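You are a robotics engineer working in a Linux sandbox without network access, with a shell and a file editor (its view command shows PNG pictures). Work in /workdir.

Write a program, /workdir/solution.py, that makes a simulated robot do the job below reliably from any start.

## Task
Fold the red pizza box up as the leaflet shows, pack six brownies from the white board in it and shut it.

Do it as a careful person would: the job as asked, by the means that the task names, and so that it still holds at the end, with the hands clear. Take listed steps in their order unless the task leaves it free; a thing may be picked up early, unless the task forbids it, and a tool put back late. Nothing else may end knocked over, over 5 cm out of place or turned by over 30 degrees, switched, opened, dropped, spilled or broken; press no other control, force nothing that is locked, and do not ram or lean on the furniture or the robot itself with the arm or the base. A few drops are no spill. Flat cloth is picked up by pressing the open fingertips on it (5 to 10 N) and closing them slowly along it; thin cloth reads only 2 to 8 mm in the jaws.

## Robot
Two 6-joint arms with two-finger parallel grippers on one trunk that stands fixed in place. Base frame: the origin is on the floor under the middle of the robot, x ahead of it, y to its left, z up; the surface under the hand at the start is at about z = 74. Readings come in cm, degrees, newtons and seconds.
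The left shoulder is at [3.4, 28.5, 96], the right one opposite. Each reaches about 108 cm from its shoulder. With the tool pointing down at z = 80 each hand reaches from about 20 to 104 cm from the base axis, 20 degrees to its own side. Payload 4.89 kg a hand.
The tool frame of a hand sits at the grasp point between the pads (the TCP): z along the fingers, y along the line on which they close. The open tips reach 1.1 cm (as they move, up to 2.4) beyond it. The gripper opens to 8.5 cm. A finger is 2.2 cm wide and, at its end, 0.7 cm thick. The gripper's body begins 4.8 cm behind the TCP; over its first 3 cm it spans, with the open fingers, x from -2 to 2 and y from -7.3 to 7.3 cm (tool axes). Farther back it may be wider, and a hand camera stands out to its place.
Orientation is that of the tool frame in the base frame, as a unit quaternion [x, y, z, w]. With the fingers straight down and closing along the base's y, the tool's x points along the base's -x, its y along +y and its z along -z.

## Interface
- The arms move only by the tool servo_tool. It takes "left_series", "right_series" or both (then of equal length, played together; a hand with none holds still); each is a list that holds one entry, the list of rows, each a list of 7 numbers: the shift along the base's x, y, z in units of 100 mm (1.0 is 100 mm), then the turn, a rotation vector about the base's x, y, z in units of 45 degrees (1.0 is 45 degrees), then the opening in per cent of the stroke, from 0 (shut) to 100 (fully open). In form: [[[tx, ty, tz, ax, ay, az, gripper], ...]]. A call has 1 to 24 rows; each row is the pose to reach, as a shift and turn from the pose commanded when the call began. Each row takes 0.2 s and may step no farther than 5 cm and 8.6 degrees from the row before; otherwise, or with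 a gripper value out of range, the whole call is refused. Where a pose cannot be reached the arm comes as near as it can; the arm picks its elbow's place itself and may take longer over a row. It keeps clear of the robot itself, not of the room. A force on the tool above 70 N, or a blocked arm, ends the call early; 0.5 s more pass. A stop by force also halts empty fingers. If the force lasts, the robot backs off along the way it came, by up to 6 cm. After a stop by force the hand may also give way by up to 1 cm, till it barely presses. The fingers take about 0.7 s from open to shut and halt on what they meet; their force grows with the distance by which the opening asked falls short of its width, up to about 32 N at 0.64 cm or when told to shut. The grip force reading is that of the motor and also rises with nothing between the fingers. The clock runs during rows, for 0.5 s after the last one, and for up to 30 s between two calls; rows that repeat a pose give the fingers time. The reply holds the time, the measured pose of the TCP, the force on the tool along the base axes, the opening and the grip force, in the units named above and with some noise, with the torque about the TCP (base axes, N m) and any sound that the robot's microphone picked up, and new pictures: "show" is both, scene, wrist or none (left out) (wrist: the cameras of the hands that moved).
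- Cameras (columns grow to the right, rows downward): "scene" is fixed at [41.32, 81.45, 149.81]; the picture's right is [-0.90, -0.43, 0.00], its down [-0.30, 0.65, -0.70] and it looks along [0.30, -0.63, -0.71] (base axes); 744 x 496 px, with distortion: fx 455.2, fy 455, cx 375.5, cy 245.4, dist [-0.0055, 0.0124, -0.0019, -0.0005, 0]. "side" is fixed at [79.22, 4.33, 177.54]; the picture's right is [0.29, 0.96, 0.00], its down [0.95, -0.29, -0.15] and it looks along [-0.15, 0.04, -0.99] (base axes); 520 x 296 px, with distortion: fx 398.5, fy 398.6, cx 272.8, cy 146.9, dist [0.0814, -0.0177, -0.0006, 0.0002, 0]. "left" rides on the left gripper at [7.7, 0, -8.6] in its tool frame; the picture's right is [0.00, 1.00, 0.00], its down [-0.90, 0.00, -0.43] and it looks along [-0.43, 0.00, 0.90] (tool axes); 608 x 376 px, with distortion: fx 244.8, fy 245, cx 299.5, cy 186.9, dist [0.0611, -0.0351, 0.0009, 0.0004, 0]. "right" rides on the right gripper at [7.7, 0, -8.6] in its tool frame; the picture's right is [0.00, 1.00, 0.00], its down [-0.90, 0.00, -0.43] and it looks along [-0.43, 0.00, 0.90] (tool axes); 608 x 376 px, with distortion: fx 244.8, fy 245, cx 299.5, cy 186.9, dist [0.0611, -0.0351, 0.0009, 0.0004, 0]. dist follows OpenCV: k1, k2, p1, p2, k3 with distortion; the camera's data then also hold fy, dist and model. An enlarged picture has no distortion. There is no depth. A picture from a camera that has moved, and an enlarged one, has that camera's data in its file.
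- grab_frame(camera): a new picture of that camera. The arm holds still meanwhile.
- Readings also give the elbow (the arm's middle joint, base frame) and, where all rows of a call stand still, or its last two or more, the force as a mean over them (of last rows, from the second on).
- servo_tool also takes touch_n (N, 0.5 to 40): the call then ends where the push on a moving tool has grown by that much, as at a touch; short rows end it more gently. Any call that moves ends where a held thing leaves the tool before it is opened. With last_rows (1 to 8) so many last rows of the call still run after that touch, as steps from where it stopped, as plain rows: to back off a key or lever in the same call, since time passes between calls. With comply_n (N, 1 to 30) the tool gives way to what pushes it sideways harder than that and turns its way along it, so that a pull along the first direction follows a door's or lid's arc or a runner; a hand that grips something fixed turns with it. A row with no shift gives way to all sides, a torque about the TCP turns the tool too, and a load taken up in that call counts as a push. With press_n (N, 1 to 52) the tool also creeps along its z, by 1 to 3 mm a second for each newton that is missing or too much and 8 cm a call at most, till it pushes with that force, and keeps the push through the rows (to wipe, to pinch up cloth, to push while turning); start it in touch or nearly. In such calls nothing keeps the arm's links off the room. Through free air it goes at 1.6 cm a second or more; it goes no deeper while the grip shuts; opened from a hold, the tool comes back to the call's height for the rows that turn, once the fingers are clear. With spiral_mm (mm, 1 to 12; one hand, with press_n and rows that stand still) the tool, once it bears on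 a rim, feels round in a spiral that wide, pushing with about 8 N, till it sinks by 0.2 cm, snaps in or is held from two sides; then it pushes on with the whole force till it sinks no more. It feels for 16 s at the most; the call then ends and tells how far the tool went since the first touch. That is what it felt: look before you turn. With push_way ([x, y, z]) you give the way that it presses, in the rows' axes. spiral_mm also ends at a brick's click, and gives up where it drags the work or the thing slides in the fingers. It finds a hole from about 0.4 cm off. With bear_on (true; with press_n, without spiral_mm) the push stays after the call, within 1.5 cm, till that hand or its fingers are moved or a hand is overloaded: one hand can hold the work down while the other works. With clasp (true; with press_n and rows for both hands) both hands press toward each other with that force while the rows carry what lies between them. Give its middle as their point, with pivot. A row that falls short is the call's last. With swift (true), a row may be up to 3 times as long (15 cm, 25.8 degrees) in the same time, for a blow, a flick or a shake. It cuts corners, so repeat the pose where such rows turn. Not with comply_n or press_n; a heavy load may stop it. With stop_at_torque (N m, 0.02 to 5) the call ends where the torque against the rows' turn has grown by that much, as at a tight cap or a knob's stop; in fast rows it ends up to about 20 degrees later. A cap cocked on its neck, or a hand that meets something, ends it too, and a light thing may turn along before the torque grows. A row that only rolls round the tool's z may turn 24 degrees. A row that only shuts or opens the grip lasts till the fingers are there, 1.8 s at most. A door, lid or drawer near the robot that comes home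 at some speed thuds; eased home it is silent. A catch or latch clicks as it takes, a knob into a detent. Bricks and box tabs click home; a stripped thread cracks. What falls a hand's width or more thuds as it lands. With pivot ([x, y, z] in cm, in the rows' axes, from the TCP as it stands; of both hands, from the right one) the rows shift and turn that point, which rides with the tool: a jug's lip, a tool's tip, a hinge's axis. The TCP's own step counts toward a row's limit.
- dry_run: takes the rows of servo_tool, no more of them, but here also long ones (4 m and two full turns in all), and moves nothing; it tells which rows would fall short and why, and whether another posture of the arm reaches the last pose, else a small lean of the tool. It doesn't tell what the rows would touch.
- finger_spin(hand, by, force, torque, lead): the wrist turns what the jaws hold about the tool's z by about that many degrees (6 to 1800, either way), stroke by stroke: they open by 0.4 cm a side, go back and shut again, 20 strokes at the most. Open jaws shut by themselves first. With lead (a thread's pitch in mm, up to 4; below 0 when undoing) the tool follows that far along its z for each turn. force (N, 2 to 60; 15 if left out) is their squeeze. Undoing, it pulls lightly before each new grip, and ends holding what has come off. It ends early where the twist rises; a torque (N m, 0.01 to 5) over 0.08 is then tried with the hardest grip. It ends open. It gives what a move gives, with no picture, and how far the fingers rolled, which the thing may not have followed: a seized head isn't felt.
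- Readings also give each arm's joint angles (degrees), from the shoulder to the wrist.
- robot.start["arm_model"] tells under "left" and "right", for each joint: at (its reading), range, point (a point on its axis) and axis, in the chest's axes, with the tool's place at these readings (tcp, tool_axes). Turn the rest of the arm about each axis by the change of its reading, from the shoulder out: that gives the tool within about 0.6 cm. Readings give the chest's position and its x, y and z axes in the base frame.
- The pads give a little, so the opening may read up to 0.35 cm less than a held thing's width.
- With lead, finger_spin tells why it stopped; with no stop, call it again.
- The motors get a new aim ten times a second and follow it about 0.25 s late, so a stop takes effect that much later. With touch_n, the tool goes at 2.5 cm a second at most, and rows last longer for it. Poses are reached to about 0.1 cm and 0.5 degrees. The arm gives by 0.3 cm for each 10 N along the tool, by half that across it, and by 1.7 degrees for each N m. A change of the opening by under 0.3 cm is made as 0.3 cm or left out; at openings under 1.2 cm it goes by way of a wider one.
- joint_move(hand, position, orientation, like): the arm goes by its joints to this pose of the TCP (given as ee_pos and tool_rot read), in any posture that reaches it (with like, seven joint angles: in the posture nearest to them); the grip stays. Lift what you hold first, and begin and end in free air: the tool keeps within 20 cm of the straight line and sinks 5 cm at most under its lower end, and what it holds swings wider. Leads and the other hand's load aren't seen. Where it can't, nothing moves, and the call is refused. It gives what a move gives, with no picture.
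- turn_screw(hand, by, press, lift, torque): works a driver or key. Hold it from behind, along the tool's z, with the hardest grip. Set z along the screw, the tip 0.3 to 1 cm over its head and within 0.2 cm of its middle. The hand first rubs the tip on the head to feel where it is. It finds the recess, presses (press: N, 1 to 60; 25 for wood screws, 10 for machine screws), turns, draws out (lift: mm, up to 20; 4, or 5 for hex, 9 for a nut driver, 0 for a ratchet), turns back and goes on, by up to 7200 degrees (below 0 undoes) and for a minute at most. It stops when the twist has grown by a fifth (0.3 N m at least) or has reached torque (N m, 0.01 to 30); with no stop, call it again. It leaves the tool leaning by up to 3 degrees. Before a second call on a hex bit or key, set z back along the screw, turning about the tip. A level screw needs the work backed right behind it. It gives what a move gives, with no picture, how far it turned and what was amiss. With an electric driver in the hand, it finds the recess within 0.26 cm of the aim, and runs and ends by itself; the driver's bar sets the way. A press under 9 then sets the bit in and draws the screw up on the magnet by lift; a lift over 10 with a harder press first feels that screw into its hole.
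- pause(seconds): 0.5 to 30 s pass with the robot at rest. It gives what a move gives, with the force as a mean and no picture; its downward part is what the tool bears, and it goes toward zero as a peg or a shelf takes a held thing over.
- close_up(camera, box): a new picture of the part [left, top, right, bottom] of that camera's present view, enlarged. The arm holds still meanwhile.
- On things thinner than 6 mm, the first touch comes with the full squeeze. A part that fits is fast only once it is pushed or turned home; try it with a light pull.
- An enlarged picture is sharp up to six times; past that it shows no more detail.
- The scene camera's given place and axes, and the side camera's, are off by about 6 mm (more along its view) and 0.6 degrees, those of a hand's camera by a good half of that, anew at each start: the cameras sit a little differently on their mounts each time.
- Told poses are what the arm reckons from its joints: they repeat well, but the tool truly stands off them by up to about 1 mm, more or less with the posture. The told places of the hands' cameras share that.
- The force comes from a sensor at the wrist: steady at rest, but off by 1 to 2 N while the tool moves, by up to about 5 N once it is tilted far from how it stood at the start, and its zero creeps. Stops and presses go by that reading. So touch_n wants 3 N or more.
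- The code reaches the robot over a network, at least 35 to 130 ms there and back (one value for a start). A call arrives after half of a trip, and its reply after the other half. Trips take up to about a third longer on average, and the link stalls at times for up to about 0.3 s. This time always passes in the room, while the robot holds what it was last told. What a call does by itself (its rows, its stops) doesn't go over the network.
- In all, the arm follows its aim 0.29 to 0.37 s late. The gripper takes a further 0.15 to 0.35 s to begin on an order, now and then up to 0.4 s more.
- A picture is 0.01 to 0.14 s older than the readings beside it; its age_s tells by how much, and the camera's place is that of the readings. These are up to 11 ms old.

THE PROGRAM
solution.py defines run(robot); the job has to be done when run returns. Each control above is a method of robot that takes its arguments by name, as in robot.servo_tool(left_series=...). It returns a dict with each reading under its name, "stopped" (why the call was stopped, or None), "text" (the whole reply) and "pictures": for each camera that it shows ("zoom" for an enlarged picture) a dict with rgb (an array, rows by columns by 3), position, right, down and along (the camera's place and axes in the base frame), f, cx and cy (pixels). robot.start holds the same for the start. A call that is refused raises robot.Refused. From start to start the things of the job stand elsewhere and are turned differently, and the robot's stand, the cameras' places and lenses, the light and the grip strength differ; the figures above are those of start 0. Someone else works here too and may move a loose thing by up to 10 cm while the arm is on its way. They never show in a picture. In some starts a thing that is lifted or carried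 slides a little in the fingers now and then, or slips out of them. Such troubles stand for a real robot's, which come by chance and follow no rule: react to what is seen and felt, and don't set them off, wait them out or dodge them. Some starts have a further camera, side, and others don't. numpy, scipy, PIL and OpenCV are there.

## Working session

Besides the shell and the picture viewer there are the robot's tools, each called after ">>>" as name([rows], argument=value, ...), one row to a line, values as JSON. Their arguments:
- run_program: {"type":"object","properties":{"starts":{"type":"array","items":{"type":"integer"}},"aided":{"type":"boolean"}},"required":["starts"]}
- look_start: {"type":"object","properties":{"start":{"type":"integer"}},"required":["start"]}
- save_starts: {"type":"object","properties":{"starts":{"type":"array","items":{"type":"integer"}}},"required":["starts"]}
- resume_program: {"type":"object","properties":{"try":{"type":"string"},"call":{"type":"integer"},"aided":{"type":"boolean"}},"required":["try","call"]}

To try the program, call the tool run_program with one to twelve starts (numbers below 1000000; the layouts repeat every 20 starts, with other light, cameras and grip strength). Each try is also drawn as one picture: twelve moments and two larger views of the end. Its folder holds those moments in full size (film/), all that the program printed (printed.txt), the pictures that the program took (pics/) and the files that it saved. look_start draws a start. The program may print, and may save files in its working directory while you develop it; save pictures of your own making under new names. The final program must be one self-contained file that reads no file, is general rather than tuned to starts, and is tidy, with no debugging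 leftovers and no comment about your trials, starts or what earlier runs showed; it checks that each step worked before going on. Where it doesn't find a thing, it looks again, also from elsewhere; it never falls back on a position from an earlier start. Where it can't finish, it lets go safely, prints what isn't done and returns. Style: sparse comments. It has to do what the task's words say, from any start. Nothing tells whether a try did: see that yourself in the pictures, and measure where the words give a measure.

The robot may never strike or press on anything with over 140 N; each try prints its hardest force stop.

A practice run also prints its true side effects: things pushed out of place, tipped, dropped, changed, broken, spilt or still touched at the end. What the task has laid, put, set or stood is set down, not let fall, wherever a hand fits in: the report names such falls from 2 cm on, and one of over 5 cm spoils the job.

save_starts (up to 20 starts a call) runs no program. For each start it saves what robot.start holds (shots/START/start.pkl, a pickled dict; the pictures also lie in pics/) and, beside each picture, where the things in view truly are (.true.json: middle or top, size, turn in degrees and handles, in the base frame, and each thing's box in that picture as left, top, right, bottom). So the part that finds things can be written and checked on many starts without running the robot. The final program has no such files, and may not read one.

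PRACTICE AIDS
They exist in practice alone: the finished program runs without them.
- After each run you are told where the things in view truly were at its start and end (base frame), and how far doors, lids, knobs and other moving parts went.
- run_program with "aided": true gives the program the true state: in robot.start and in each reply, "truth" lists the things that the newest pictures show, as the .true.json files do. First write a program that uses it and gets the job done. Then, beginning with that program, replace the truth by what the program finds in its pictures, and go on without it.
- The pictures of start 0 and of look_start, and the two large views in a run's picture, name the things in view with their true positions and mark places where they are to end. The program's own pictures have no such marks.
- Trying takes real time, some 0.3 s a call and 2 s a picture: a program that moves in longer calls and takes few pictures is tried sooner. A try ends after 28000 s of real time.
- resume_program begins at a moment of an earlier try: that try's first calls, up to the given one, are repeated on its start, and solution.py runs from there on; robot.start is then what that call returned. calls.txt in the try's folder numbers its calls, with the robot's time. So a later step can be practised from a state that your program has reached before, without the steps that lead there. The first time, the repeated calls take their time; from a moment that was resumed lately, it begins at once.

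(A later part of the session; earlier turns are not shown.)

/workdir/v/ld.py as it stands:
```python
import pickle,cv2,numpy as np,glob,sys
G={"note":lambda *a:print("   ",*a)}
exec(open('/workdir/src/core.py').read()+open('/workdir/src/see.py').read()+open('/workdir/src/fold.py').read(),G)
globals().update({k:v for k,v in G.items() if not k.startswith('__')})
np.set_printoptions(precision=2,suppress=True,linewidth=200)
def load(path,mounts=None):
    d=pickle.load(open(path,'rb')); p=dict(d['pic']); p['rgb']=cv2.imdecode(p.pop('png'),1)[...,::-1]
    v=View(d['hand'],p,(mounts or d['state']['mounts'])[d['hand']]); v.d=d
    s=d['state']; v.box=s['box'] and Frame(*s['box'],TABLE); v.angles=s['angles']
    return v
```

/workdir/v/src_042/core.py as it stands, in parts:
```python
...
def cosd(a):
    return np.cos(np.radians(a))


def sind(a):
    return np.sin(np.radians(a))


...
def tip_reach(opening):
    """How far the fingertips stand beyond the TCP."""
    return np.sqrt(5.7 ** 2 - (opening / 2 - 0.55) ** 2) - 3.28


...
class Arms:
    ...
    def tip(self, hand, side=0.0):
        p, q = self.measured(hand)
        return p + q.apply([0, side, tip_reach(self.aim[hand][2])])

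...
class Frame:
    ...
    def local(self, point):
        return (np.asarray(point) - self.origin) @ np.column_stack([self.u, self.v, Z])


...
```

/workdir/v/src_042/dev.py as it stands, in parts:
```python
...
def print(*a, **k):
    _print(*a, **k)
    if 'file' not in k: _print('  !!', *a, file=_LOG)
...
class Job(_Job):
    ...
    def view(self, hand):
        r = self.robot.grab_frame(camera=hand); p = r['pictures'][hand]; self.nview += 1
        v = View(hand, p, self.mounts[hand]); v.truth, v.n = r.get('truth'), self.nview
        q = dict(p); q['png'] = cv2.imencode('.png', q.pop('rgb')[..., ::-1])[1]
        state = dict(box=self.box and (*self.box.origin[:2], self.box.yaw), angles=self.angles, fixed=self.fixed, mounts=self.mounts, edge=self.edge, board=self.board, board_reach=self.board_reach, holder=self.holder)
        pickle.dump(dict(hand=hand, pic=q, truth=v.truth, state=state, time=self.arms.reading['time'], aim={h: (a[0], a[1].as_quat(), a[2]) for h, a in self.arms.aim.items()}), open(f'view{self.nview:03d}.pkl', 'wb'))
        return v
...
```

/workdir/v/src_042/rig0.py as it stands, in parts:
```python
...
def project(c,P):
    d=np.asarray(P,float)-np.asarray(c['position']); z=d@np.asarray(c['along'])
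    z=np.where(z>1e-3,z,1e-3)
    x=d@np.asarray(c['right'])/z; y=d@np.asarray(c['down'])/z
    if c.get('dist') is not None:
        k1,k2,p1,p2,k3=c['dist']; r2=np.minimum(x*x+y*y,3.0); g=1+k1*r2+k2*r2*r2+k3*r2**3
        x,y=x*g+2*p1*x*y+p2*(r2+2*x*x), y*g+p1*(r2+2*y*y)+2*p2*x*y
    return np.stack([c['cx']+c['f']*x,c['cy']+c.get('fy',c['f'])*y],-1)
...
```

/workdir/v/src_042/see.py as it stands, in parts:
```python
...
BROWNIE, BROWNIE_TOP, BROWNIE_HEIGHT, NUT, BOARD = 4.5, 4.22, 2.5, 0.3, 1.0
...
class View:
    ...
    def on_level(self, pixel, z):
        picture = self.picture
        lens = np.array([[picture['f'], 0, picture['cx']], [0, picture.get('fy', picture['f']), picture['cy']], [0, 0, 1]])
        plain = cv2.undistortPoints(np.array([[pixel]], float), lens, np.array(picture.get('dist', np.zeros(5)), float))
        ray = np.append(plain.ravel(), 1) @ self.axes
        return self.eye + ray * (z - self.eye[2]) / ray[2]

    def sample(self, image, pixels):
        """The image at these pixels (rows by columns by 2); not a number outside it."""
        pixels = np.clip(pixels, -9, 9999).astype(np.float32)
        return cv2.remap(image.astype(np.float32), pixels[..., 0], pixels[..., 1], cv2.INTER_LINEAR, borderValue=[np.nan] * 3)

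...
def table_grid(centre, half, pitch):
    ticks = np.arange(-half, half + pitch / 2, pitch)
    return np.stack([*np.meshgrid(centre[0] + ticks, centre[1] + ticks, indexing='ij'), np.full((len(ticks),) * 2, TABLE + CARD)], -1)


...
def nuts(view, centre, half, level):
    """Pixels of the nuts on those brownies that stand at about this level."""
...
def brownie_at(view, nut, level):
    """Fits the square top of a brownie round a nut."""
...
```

View /workdir/v/o.png

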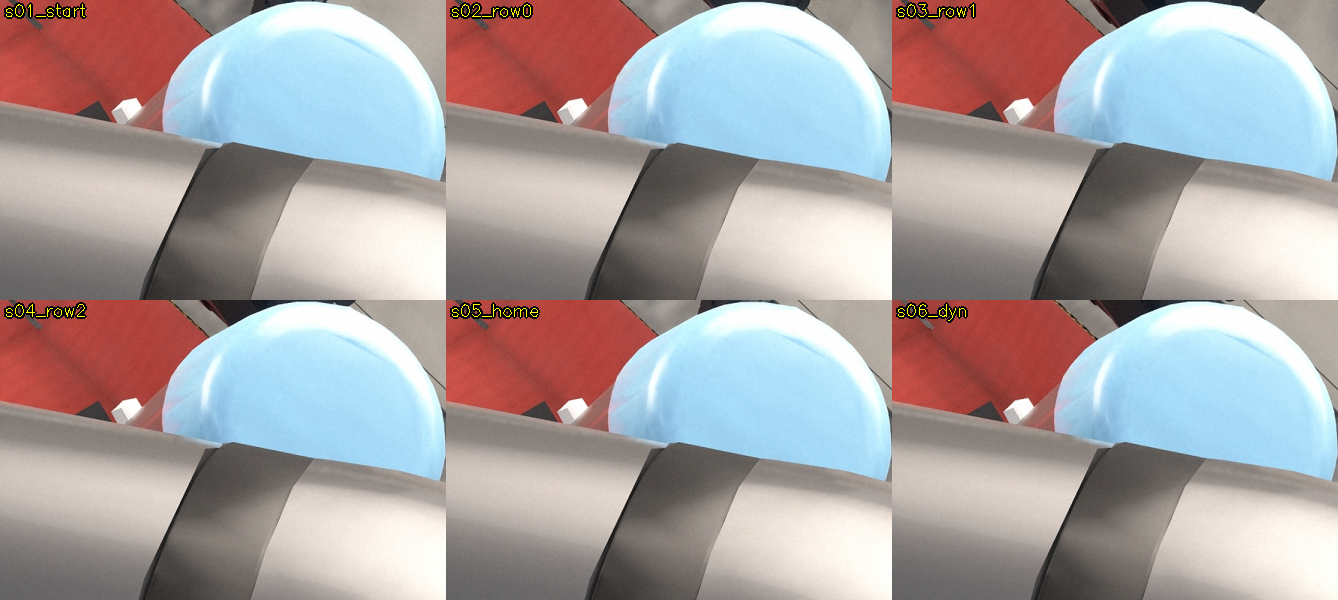

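```bash
cd /workdir/v && cat > t_lvl.py <<'E'
from ld import *
import re
rows=[]
for s in (0,2,3,4,5,6,11,13,14):
    for p in sorted(glob.glob(f'../runs/042_start{s}/view*.pkl')):
        d=pickle.load(open(p,'rb'))
        if d['hand']!='right' or abs(d['aim']['right'][2]-6.2)>0.01: continue
        v=load(p); tip=d['aim']['right'][0]
        T=[t for t in d['truth'] if t['name']=='brownie']
        if not T: continue
        t=min(T,key=lambda t:np.linalg.norm(np.array(t['centre'][:2])-tip[:2]))
        c=np.array(t['centre']); 
        out=[]
        for lv in (74,74.3,75):
            ns=nuts(v,c,4,lv)
            bs=[brownie_at(v,n,lv) for n in ns]
            b=max(bs,key=lambda b:b.score) if bs else None
            out.append(b and f'{b.score:.2f} {(b.foot-c)[:2]}')
        print(s,p[-7:-4],t['foot_top_z'][0],*out,sep=' | ')
E
python3 t_lvl.py
```

```text
0 | 038 | 75.0 | 0.31 [0.4  0.33] | 0.34 [0.32 0.26] | 0.47 [0.03 0.13]
0 | 043 | 75.0 | 0.34 [0.6  0.26] | 0.40 [0.36 0.19] | 0.53 [0.02 0.05]
0 | 048 | 75.0 | 0.31 [ 0.48 -0.35] | 0.36 [ 0.36 -0.33] | 0.46 [-0.13 -0.02]
0 | 053 | 75.0 | 0.35 [0.47 0.19] | 0.41 [0.26 0.13] | 0.49 [-0.12  0.02]
0 | 058 | 75.0 | 0.36 [0.53 0.24] | 0.42 [0.28 0.18] | 0.53 [-0.07  0.08]
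0 | 064 | 75.0 | 0.34 [ 0.68 -0.32] | 0.41 [ 0.46 -0.3 ] | 0.49 [-0.03 -0.  ]
2 | 035 | 75.0 | 0.38 [ 0.23 -0.19] | 0.43 [ 0.39 -0.06] | 0.54 [-0.13 -0.12]
2 | 040 | 75.0 | 0.39 [ 0.5  -0.21] | 0.41 [ 0.3  -0.11] | 0.55 [-0.17 -0.1 ]
2 | 045 | 75.0 | 0.37 [ 0.58 -0.22] | 0.41 [ 0.37 -0.11] | 0.54 [-0.17 -0.07]
2 | 050 | 75.0 | 0.37 [ 0.48 -0.11] | 0.46 [ 0.31 -0.07] | 0.53 [-0.23 -0.11]
2 | 055 | 75.0 | 0.40 [ 0.17 -0.18] | 0.46 [ 0.29 -0.06] | 0.58 [-0.22 -0.05]
2 | 060 | 75.0 | 0.39 [ 0.61 -0.11] | 0.44 [ 0.38 -0.01] | 0.54 [-0.16 -0.01]
3 | 035 | 75.0 | 0.30 [0.34 0.23] | 0.34 [0.18 0.17] | 0.41 [-0.16  0.06]
3 | 040 | 75.0 | 0.38 [0.4  0.18] | 0.43 [0.24 0.13] | 0.44 [-0.16  0.04]
3 | 045 | 75.0 | 0.39 [ 0.38 -0.19] | 0.42 [ 0.28 -0.31] | 0.56 [-0.03 -0.44]
3 | 046 | 75.0 | 0.36 [ 0.16 -0.56] | 0.38 [-0.17 -0.36] | 0.66 [-0.07  0.07]
3 | 051 | 75.0 | 0.39 [ 0.38 -0.36] | 0.44 [0.22 0.1 ] | 0.44 [-0.19  0.02]
3 | 056 | 75.0 | 0.37 [0.41 0.15] | 0.43 [0.23 0.11] | 0.45 [-0.18  0.09]
3 | 062 | 75.0 | 0.36 [ 0.44 -0.33] | 0.40 [ 0.26 -0.3 ] | 0.41 [-0.17  0.07]
4 | 035 | 75.0 | 0.36 [ 0.25 -0.34] | 0.40 [ 0.19 -0.28] | 0.59 [-0.14 -0.04]
4 | 039 | 75.0 | 0.36 [ 0.48 -0.42] | 0.41 [ 0.23 -0.26] | 0.63 [-0.12 -0.04]
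4 | 044 | 75.0 | 0.37 [ 0.39 -0.33] | 0.37 [ 0.38 -0.28] | 0.64 [ 0.36 -0.15]
4 | 045 | 75.0 | 0.37 [ 0.04 -0.25] | 0.42 [ 0.07 -0.22] | 0.66 [-0.11 -0.08]
4 | 046 | 75.0 | 0.35 [ 0.42 -0.34] | 0.43 [ 0.15 -0.27] | 0.57 [-0.23 -0.06]
4 | 052 | 75.0 | 0.35 [ 0.22 -0.35] | 0.38 [ 0.21 -0.29] | 0.57 [-0.1  -0.05]
4 | 057 | 75.0 | 0.35 [ 0.29 -0.34] | 0.41 [ 0.22 -0.24] | 0.55 [-0.12  0.01]
4 | 063 | 75.0 | 0.34 [ 0.45 -0.4 ] | 0.39 [ 0.17 -0.28] | 0.57 [-0.17 -0.01]
5 | 038 | 75.0 | 0.36 [ 0.23 -0.1 ] | 0.45 [ 0.05 -0.09] | 0.41 [-0.34  0.  ]
5 | 043 | 75.0 | 0.34 [0.27 0.02] | 0.43 [0.09 0.01] | 0.39 [-0.3   0.06]
5 | 048 | 75.0 | 0.33 [ 0.31 -0.07] | 0.41 [ 0.12 -0.08] | 0.40 [-0.29 -0.05]
5 | 053 | 75.0 | 0.35 [ 0.05 -0.46] | 0.41 [-0.03 -0.01] | 0.42 [-0.38  0.04]
5 | 058 | 75.0 | 0.39 [ 0.05 -0.5 ] | 0.45 [-0.1 -0.4] | 0.48 [-0.45 -0.09]
5 | 064 | 75.0 | 0.35 [ 0.22 -0.1 ] | 0.42 [ 0.05 -0.08] | 0.37 [-0.34  0.02]
5 | 067 | 75.0 | 0.38 [ 0.06 -0.46] | 0.44 [ 0.01 -0.04] | 0.42 [-0.45 -0.08]
6 | 037 | 75.0 | 0.36 [ 0.35 -0.08] | 0.37 [ 0.25 -0.08] | 0.41 [-0.01  0.04]
6 | 042 | 75.0 | 0.39 [ 0.42 -0.04] | 0.45 [ 0.26 -0.02] | 0.49 [-0.04  0.15]
6 | 047 | 75.0 | 0.41 [ 0.43 -0.13] | 0.41 [ 0.29 -0.22] | 0.54 [-0.06 -0.43]
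6 | 048 | 75.0 | 0.38 [ 0.34 -0.49] | 0.38 [ 0.27 -0.29] | 0.66 [0.1  0.15]
6 | 053 | 75.0 | 0.37 [0.49 0.21] | 0.41 [0.33 0.21] | 0.48 [0.01 0.06]
6 | 058 | 75.0 | 0.36 [0.51 0.13] | 0.45 [0.34 0.1 ] | 0.53 [-0.07  0.12]
6 | 063 | 75.0 | 0.36 [0.55 0.21] | 0.45 [0.34 0.18] | 0.56 [0.   0.11]
11 | 041 | 75.0 | 0.35 [0.31 0.06] | 0.31 [ 0.17 -0.19] | 0.34 [-0.08 -0.05]
11 | 046 | 75.0 | 0.36 [0.35 0.3 ] | 0.40 [0.19 0.26] | 0.41 [-0.15  0.18]
11 | 051 | 75.0 | 0.36 [0.34 0.39] | 0.37 [0.23 0.34] | 0.36 [-0.03  0.23]
11 | 056 | 75.0 | 0.40 [0.45 0.28] | 0.47 [0.28 0.24] | 0.45 [-0.09  0.2 ]
11 | 061 | 75.0 | 0.34 [ 0.43 -0.24] | 0.39 [0.28 0.2 ] | 0.40 [-0.08  0.25]
11 | 067 | 75.0 | 0.38 [0.34 0.07] | 0.42 [ 0.2  -0.18] | 0.44 [-0.15 -0.05]
13 | 036 | 75.0 | 0.31 [ 0.36 -0.25] | 0.36 [ 0.27 -0.16] | 0.45 [-0.01  0.04]
13 | 040 | 75.0 | 0.33 [0.47 0.2 ] | 0.39 [0.29 0.14] | 0.46 [-0.05  0.12]
13 | 045 | 75.0 | 0.34 [ 0.4  -0.25] | 0.39 [ 0.19 -0.17] | 0.54 [-0.11  0.16]
13 | 050 | 75.0 | 0.34 [ 0.33 -0.28] | 0.39 [0.27 0.15] | 0.43 [-0.1   0.16]
13 | 055 | 75.0 | 0.33 [ 0.29 -0.37] | 0.39 [ 0.11 -0.22] | 0.48 [-0.22  0.01]
13 | 059 | 74.0 | 0.27 [0.1  0.05] | 0.28 [0.09 0.2 ] | 0.26 [0.07 0.21]
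13 | 060 | 74.3 | 0.36 [-0.09  0.02] | 0.38 [ 0.16 -0.1 ] | 0.48 [ 0.03 -0.38]
13 | 065 | 74.0 | 0.27 [0.1  0.13] | 0.27 [0.03 0.27] | 0.26 [0.07 0.27]
13 | 066 | 74.3 | 0.55 [0.25 0.16] | 0.59 [0.11 0.16] | 0.38 [-0.31  0.06]
13 | 071 | 74.0 | 0.27 [0.08 0.12] | 0.28 [0.06 0.28] | 0.27 [0.09 0.23]
13 | 072 | 74.3 | 0.67 [0.15 0.18] | 0.68 [-0.01  0.18] | 0.40 [-0.48  0.08]
13 | 077 | 74.0 | 0.28 [0.13 0.07] | 0.28 [0.1  0.28] | 0.27 [0.18 0.23]
13 | 078 | 74.3 | 0.44 [0.2  0.05] | 0.55 [0.2 0.2] | 0.49 [0.26 0.49]
13 | 083 | 74.0 | 0.26 [0.1  0.06] | 0.27 [0.08 0.26] | 0.26 [0.12 0.21]
13 | 084 | 74.3 | 0.72 [0.14 0.05] | 0.71 [-0.06  0.05] | 0.42 [-0.51  0.01]
13 | 089 | 74.0 | 0.27 [0.09 0.06] | 0.26 [0.06 0.26] | 0.26 [0.05 0.26]
13 | 090 | 74.3 | 0.37 [ 0.17 -0.04] | 0.50 [0.17 0.11] | 0.49 [0.23 0.46]
13 | 095 | 74.0 | 0.27 [0.09 0.05] | 0.27 [0.07 0.25] | 0.27 [0.08 0.26]
13 | 096 | 74.3 | 0.65 [0.14 0.15] | 0.71 [-0.02  0.11] | 0.43 [-0.39  0.06]
13 | 101 | 74.0 | 0.28 [0.12 0.04] | 0.28 [0.04 0.24] | 0.27 [-0.23  0.25]
13 | 102 | 74.3 | 0.40 [0.08 0.01] | 0.53 [0.13 0.16] | 0.53 [0.18 0.47]
13 | 107 | 74.0 | 0.26 [0.12 0.05] | 0.27 [0.09 0.2 ] | 0.26 [0.16 0.19]
13 | 108 | 74.3 | 0.67 [0.12 0.14] | 0.65 [-0.04  0.14] | 0.41 [-0.29  0.03]
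13 | 113 | 74.0 | 0.27 [0.11 0.06] | 0.28 [0.09 0.26] | 0.26 [0.08 0.22]
13 | 114 | 74.3 | 0.47 [ 0.13 -0.03] | 0.57 [0.13 0.12] | 0.46 [0.19 0.38]
13 | 119 | 74.0 | 0.27 [0.1  0.04] | 0.28 [0.09 0.2 ] | 0.26 [0.07 0.2 ]
13 | 120 | 74.3 | 0.69 [0.14 0.11] | 0.65 [-0.02  0.11] | 0.41 [-0.54  0.02]
14 | 039 | 75.0 | 0.32 [0.25 0.23] | 0.35 [0.08 0.18] | 0.39 [-0.32  0.08]
14 | 044 | 75.0 | 0.36 [0.27 0.1 ] | 0.41 [0.1  0.06] | 0.42 [-0.3   0.03]
14 | 049 | 75.0 | 0.37 [0.3  0.24] | 0.41 [0.12 0.18] | 0.43 [-0.32  0.11]
14 | 054 | 75.0 | 0.37 [0.22 0.18] | 0.40 [0.07 0.13] | 0.40 [-0.33  0.05]
14 | 059 | 75.0 | 0.34 [0.35 0.24] | 0.40 [0.13 0.18] | 0.47 [-0.27  0.12]
14 | 064 | 75.0 | 0.35 [0.35 0.16] | 0.39 [0.18 0.12] | 0.39 [-0.28  0.09]
```

```bash
cd /workdir/v && cat > t_nut.py <<'E'
from ld import *
def nuts2(view, centre, half, level):
    pitch = 0.15
    grid = table_grid(centre, half, pitch)
    grid[..., 2] = level + BROWNIE_HEIGHT + NUT
    pixels = view.project(grid)
    r, g, b = cv2.GaussianBlur(np.nan_to_num(view.sample(view.rgb, pixels), nan=255), (0, 0), 0.22 / pitch).transpose(2, 0, 1)
    shifts = np.rint(1.3 / pitch * np.array([(cosd(a), sind(a)) for a in range(0, 360, 30)])).astype(int)
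    ring = np.array([np.roll([r, g, b], shift, (1, 2)) for shift in shifts])
    yellow, crust = (g - b - (ring[:, 1] - ring[:, 2]).max(0)) / (g + 10), np.median(ring, 0)
    found = (yellow > 0.06) & (r > g) & (g > 0.6 * r) & (crust[0] > crust[1]) & (crust[1] > 0.5 * crust[0])
    count, labels = cv2.connectedComponents(found.astype(np.uint8))
    return [(np.average(pixels[labels == k], 0, yellow[labels == k]), (labels==k).sum()*pitch**2, yellow[labels==k].max(), (yellow[labels==k]>0.5*yellow[labels==k].max()).sum()*pitch**2) for k in range(1, count)]
from scipy.spatial.transform import Rotation as R
for s in (0,2,3,4,5,6,11,13,14):
    line=[];err=[];oth=[]
    for p in sorted(glob.glob(f'../runs/042_start{s}/view*.pkl'))[:70]:
        d=pickle.load(open(p,'rb'))
        if d['hand']!='right': continue
        P,q,op=d['aim']['right']; q=R.from_quat(q)
        if 3.9<op<4.3:
            v=load(p); tip=P+q.apply([0,0,tip_reach(op)]); lv=tip[2]-0.5
            for n,a,y,h in nuts2(v,tip,9,lv):
                x=q.inv().apply(v.on_level(n,lv+2.5)-tip)
                if abs(x[1])<0.8 and abs(x[0])<1: line.append(f'{a:.2f}/{h:.2f}')
                elif tip[2]>79.5: oth.append(f'{a:.2f}/{h:.2f}')
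        elif abs(op-6.2)<0.01:
            v=load(p); T=[t for t in d['truth'] if t['name']=='brownie']
            t=min(T,key=lambda t:np.linalg.norm(np.array(t['centre'][:2])-P[:2])); c=np.array(t['centre']); lv=t['foot_top_z'][0]
            for n,a,y,h in nuts2(v,c,2.5,lv): err.append((v.on_level(n,lv+2.8)-c)[:2].round(2).tolist()+[round(y,2)])
    print(s,'held',*line); print('   others',*oth); print('   err',*err)
E
python3 t_nut.py
```

```text
0 held 1.08/0.83 1.15/0.83 1.10/0.83 1.12/0.88 1.08/0.85 1.15/0.79 1.12/0.81 1.15/0.79 1.03/0.77 1.06/0.79 1.08/0.77 1.15/0.72 1.10/0.81 1.08/0.83 1.08/0.83 1.12/0.83 1.12/0.83 1.03/0.83
   others 0.72/0.49 0.04/0.04 0.79/0.43 0.72/0.43 0.83/0.47 0.67/0.40 0.58/0.36 0.74/0.43 0.56/0.36 0.81/0.52
   err [-0.04, -0.03, np.float32(0.21)] [-0.07, -0.1, np.float32(0.2)] [-0.2, -0.19, np.float32(0.24)] [-0.17, -0.12, np.float32(0.25)] [-0.16, -0.07, np.float32(0.2)] [-0.06, -0.16, np.float32(0.23)]
2 held 1.10/0.81 1.08/0.85 1.03/0.74 1.12/0.81 1.10/0.79 0.85/0.77 1.12/0.83 1.10/0.79 0.94/0.83 1.08/0.79 1.06/0.81 1.03/0.85 1.06/0.81 0.99/0.79 1.03/0.74 0.99/0.79 0.99/0.79 0.94/0.77
   others 0.27/0.27 0.79/0.54 0.25/0.25 0.83/0.45 0.67/0.38 0.56/0.47 0.47/0.36 0.70/0.58 0.83/0.47 0.79/0.47 0.67/0.45 0.67/0.52 0.29/0.20 0.70/0.45 0.65/0.38 0.83/0.54 0.81/0.65
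   err [-0.15, -0.07, np.float32(0.23)] [-0.22, -0.05, np.float32(0.23)] [-0.24, -0.01, np.float32(0.22)] [-0.29, -0.05, np.float32(0.23)] [-0.23, -0.04, np.float32(0.22)] [-0.17, 0.01, np.float32(0.23)]
3 held 0.97/0.70 0.97/0.70 0.94/0.63 1.01/0.74 1.01/0.72 0.81/0.56 1.26/0.85 1.21/0.85 0.99/0.70 1.03/0.72 1.01/0.74 1.06/0.81 0.85/0.61 0.92/0.63 1.03/0.72 0.94/0.65 0.90/0.67 1.10/0.77
   others 0.45/0.45 0.45/0.36 0.11/0.11 0.07/0.07 0.77/0.49 0.65/0.43 0.88/0.81 0.97/0.70 0.74/0.49 0.63/0.38 0.61/0.38 0.02/0.02 0.65/0.49 0.18/0.18 0.65/0.38 0.54/0.34 0.72/0.52 0.85/0.79
   err [-0.27, -0.09, np.float32(0.21)] [-0.28, -0.06, np.float32(0.21)] [-0.18, -0.56, np.float32(0.22)] [-0.07, 0.12, np.float32(0.25)] [-0.31, -0.02, np.float32(0.21)] [-0.31, -0.05, np.float32(0.22)] [-0.23, -0.08, np.float32(0.22)]
4 held 1.06/0.79 1.06/0.81 1.10/0.81 1.08/0.79 0.92/0.72 1.10/0.79 1.08/0.74 1.03/0.72 1.06/0.81 1.10/0.83 0.92/0.77 0.97/0.77 0.92/0.74 0.94/0.77 1.01/0.72 1.08/0.74
   others 0.65/0.58 0.07/0.07 0.77/0.47 0.81/0.47 0.72/0.47 0.07/0.07 0.04/0.04 0.74/0.40 0.63/0.47 0.38/0.38 0.81/0.52 0.02/0.02
   err [-0.2, -0.02, np.float32(0.22)] [-0.18, -0.02, np.float32(0.22)] [0.36, -0.15, np.float32(0.22)] [-0.15, -0.09, np.float32(0.23)] [-0.3, -0.05, np.float32(0.23)] [-0.17, -0.04, np.float32(0.23)] [-0.19, -0.03, np.float32(0.21)] [-0.24, -0.04, np.float32(0.22)] [2.39, -2.24, np.float32(0.08)]
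5 held 1.01/0.79 1.06/0.81 0.97/0.70 1.01/0.72 1.01/0.79 0.97/0.79 1.03/0.77 1.06/0.85 0.94/0.70 1.01/0.81 1.01/0.83 0.97/0.77 0.85/0.67 0.81/0.63 0.97/0.79 1.03/0.79 1.08/0.79 0.99/0.79
   others 0.70/0.47 0.07/0.07 0.85/0.47 0.81/0.47 0.02/0.02 0.02/0.02 0.77/0.45 0.67/0.40 0.65/0.43 0.63/0.38 0.67/0.38 0.70/0.49
   err [-0.48, 0.0, np.float32(0.2)] [-0.39, 0.03, np.float32(0.21)] [-0.41, -0.02, np.float32(0.19)] [-0.52, 0.03, np.float32(0.21)] [-0.44, 0.02, np.float32(0.22)] [2.03, -1.63, np.float32(0.07)] [-0.41, 0.04, np.float32(0.21)] [2.03, -1.75, np.float32(0.06)] [-0.43, 0.08, np.float32(0.23)]
6 held 1.03/0.72 0.97/0.67 1.12/0.77 0.99/0.70 1.03/0.74 1.01/0.74 1.17/0.83 1.17/0.79 1.01/0.81 0.97/0.67 1.01/0.65 1.12/0.74 1.01/0.74 0.97/0.79 1.06/0.74 1.06/0.70 1.01/0.81 1.01/0.79
   others 0.02/0.02 0.67/0.47 0.34/0.27 0.81/0.49 0.70/0.38 0.83/0.49 0.67/0.43 0.36/0.34 0.02/0.02 0.67/0.38 0.36/0.27 0.67/0.47
   err [-0.27, -0.11, np.float32(0.19)] [-0.22, 0.02, np.float32(0.21)] [-0.37, -0.28, np.float32(0.19)] [0.14, 0.21, np.float32(0.22)] [-0.2, -0.03, np.float32(0.2)] [-0.2, -0.01, np.float32(0.21)] [-0.17, -0.02, np.float32(0.22)]
11 held 1.03/0.70 1.03/0.70 1.08/0.74 1.01/0.63 0.99/0.63 1.08/0.70 1.01/0.72 1.01/0.67 1.03/0.65 1.03/0.70 1.01/0.72 1.03/0.67 1.08/0.72 1.06/0.70 1.03/0.67 1.03/0.65 0.99/0.67 1.06/0.67
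   others 0.70/0.45 0.14/0.14 0.85/0.47 0.70/0.45 1.08/0.88 0.49/0.49 0.09/0.09 0.83/0.47 0.74/0.45 0.63/0.38 0.79/0.47 0.54/0.38 0.72/0.47
   err [-0.3, 0.1, np.float32(0.23)] [-0.31, 0.04, np.float32(0.22)] [-0.23, 0.06, np.float32(0.24)] [-0.22, 0.06, np.float32(0.22)] [-0.21, 0.11, np.float32(0.25)] [-0.32, 0.04, np.float32(0.23)]
13 held 1.15/0.81 1.12/0.83 1.06/0.72 1.08/0.77 0.94/0.72 1.15/0.81 1.15/0.81 1.06/0.70 1.10/0.79 1.15/0.77 0.97/0.65 1.03/0.72 1.10/0.72 1.15/0.85 1.15/0.97 1.12/0.72 1.03/0.74 1.10/0.79 1.10/0.74
   others 0.79/0.52 0.77/0.49 0.04/0.04 0.40/0.40 0.74/0.45 0.79/0.47 0.58/0.38 0.49/0.40 0.67/0.67 0.04/0.04 0.14/0.14 0.92/0.52 0.79/0.49 0.72/0.40 0.49/0.49
   err [-0.08, 0.22, np.float32(0.23)] [-0.12, 0.14, np.float32(0.24)] [-0.15, 0.23, np.float32(0.23)] [-0.22, 0.13, np.float32(0.24)] [-0.25, 0.13, np.float32(0.24)] [2.38, -1.6, np.float32(0.07)] [0.14, 0.11, np.float32(0.25)] [2.22, -2.12, np.float32(0.11)] [0.0, -0.14, np.float32(0.22)] [0.14, 0.14, np.float32(0.24)] [2.21, -1.98, np.float32(0.11)] [-0.08, 0.16, np.float32(0.22)]
14 held 0.92/0.65 0.94/0.70 1.06/0.81 0.94/0.77 0.99/0.72 1.08/0.72 0.88/0.65 0.88/0.65 1.01/0.74 0.97/0.67 0.94/0.67 1.10/0.70 0.90/0.67 0.88/0.65 1.01/0.74 0.99/0.74 1.01/0.74 0.97/0.65
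   others 0.52/0.47 0.29/0.25 0.83/0.58 0.61/0.38 0.77/0.45 0.61/0.38 0.45/0.32 0.47/0.29 0.58/0.36 0.47/0.34 0.56/0.43
   err [-0.44, -0.02, np.float32(0.21)] [-0.42, -0.06, np.float32(0.21)] [-0.38, -0.03, np.float32(0.21)] [-0.44, -0.05, np.float32(0.21)] [-0.38, 0.02, np.float32(0.2)] [-0.36, -0.0, np.float32(0.21)]
```

```bash
cd /workdir/v && cat > t_nut2.py <<'E'
from ld import *
from scipy.spatial.transform import Rotation as R
for s in (0,2,3,4,5,6,11,13,14):
    line=[];oth=[]
    for p in sorted(glob.glob(f'../runs/042_start{s}/view*.pkl'))[:70]:
        d=pickle.load(open(p,'rb'))
        if d['hand']!='right': continue
        P,q,op=d['aim']['right']; q=R.from_quat(q)
        if 3.9<op<4.3:
            v=load(p); tip=P+q.apply([0,0,tip_reach(op)]); lv=tip[2]-0.5
            for n in nuts(v,tip,9,lv):
                top=v.on_level(n,lv+2.5); x=q.inv().apply(top-tip)
                pts=top+q.apply([(a,b,0) for a in (-0.8,0,0.8) for b in (-1.65,1.65)])
                r,g,b=v.sample(v.rgb,v.project(pts)[None])[0].T
                t=f'{np.median(g/r):.2f}'
                if abs(x[1])<0.8 and abs(x[0])<1: line.append(t)
                elif tip[2]>79.5 and v.box.local(top)[1]>-9: oth.append(t)
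    print(s,'held',*line); print('   others',*oth)
E
python3 t_nut2.py
```

```text
0 held 0.91 0.91 0.89 0.91 0.91 0.88 0.91 0.91 0.88 0.91 0.90 0.89 0.90 0.90 0.90 0.90 0.89 0.90
   others 0.42 0.96 0.47 0.40 0.51 0.42 0.62 0.41 0.63 0.38
2 held 0.84 0.84 0.86 0.83 0.83 0.83 0.84 0.85 0.85 0.86 0.87 0.84 0.85 0.86 0.83 0.87 0.86 0.85
   others nan 0.37 nan 0.41 0.34 0.42 0.36 0.60 0.37 0.64 0.37
3 held 0.89 0.89 0.82 0.88 0.88 0.81 0.69 0.70 0.81 0.87 0.86 0.83 0.89 0.89 0.83 0.90 0.90 0.82
   others 0.93 0.36 nan 0.40 0.49 0.37 0.45 0.41 0.54 0.51 0.91 0.41 0.65 0.34
4 held 0.94 0.94 0.92 0.91 0.91 0.94 0.94 0.94 0.93 0.93 0.96 0.97 0.96 0.92 0.92 0.95
   others 0.45 nan 0.50 0.40 0.69 0.50 0.41 0.72 0.71
5 held 0.75 0.73 0.82 0.81 0.80 0.84 0.73 0.75 0.82 0.77 0.77 0.83 0.75 0.75 0.83 0.78 0.77 0.82
   others 0.38 0.36 0.45 0.36 0.45 0.37 0.55 0.37 0.61 0.35
6 held 0.91 0.91 0.90 0.91 0.91 0.91 0.77 0.75 0.91 0.90 0.90 0.90 0.86 0.86 0.90 0.88 0.88 0.91
   others nan 0.29 nan 0.43 0.29 0.45 0.39 0.53 0.39 0.61 0.30
11 held 0.95 0.95 0.93 0.95 0.94 0.92 0.95 0.95 0.93 0.93 0.93 0.94 0.93 0.93 0.93 0.95 0.95 0.93
   others 0.37 nan 0.46 0.37 0.46 0.41 0.58 0.43 0.66 0.35
13 held 0.81 0.80 0.79 0.81 0.87 0.75 0.76 0.88 0.78 0.77 0.86 0.80 0.80 0.64 0.66 0.85 0.85 0.85 0.85
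   others 0.47 0.45 0.81 0.65 0.34 0.40 0.66 0.90 nan 0.47 0.37 0.77
14 held 0.84 0.85 0.83 0.84 0.85 0.84 0.86 0.85 0.84 0.85 0.85 0.83 0.84 0.85 0.85 0.82 0.82 0.84
   others 0.28 nan 0.46 0.35 0.45 0.37 0.52 0.37 0.57 0.26
```

```bash
cd /workdir && sed -n 1,49p src/m3.py
```

```text
_Job2 = Job
class Job(_Job2):
    aborted = False
    def log(self, tag, hand):
        super().log(tag, hand)
        if START == 11 and tag == 'pinched' and self.angles['front'] > 20 and not self.aborted:
            self.aborted = True
            raise Failed('test abort')

def grip_test(robot):
    job = Job(robot); arms = job.arms
    job.survey()
    arms.move('right', pose(job.board + [-3, 0, 20], upright(Y), STROKE))
    B = [t for t in job.view('right').truth if t['name'] == 'brownie']
    def truth(near):
        T = [t for t in robot.grab_frame(camera='right')['truth'] if t['name'] == 'brownie']
        return min(T, key=lambda t: np.linalg.norm(np.array(t['centre'][:2]) - near[:2]))
    plans = [[('pure', c) for c in (4.45, 4.4, 4.35, 4.3, 4.25, 4.2)] * 2 + [('pure', 4.3)] * 12,
             [('rows', c) for c in (4.4, 4.3, 4.2)] * 2 + [('rows', 4.2)] * 18,
             [('short', c) for c in (4.4, 4.3, 4.2)] * 2 + [('short', 4.2)] * 18,
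             [('pure', 4.2)] * 24, [('rows', 4.1)] * 20, [('pure', 4.1)] * 20]
    for t, plan in zip(B, plans):
        c = np.array(t['centre']); yaw = (t['yaw'] + 45) % 90 - 45
        q = upright(turn(Z, yaw).apply(Y))
        job.approach('right', pose([c[0], c[1], 75.5], q, WIDE))
        for k, (how, cmd) in enumerate(plan):
            if arms.reading['time'] > 520: return
            p = pose([c[0], c[1], 75.5], q, 4.2)[0]
            pre = cmd + 0.36 if how == 'short' else 5.0
            arms.play({'right': [(p, q, 5.0 if how != 'short' else 5.2)] * 2})
            if how == 'short': arms.grip('right', pre)
            t0 = arms.reading['time']
            if how == 'rows': arms.play({'right': [(p + (0.02 if i == 0 else 0) * Z, q, cmd) for i in range(4)]})
            else: arms.grip('right', cmd)
            op, gf, dt = arms.opening('right'), arms.reading['right_finger_force'], arms.reading['time'] - t0
            arms.carrying = True; stop = ''
            try: arms.move('right', (p + 0.9 * Z, q, cmd))
            except Failed as e: stop = 'LEFT'
            arms.carrying = False
            op2, gf2 = arms.opening('right'), arms.reading['right_finger_force']
            tt = truth(c)
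            note('G', how, cmd, op, gf, round(dt, 1), op2, gf2, round(tt['foot_top_z'][0] - 75, 1), tt['size'], stop)
            if k % 3 == 2: c = np.array(tt['centre'])
            arms.play({'right': [(p, q, cmd)]})
        arms.grip('right', WIDE)

def main(robot):
    (grip_test if START in (7, 12, 18) else _run)(robot)
```

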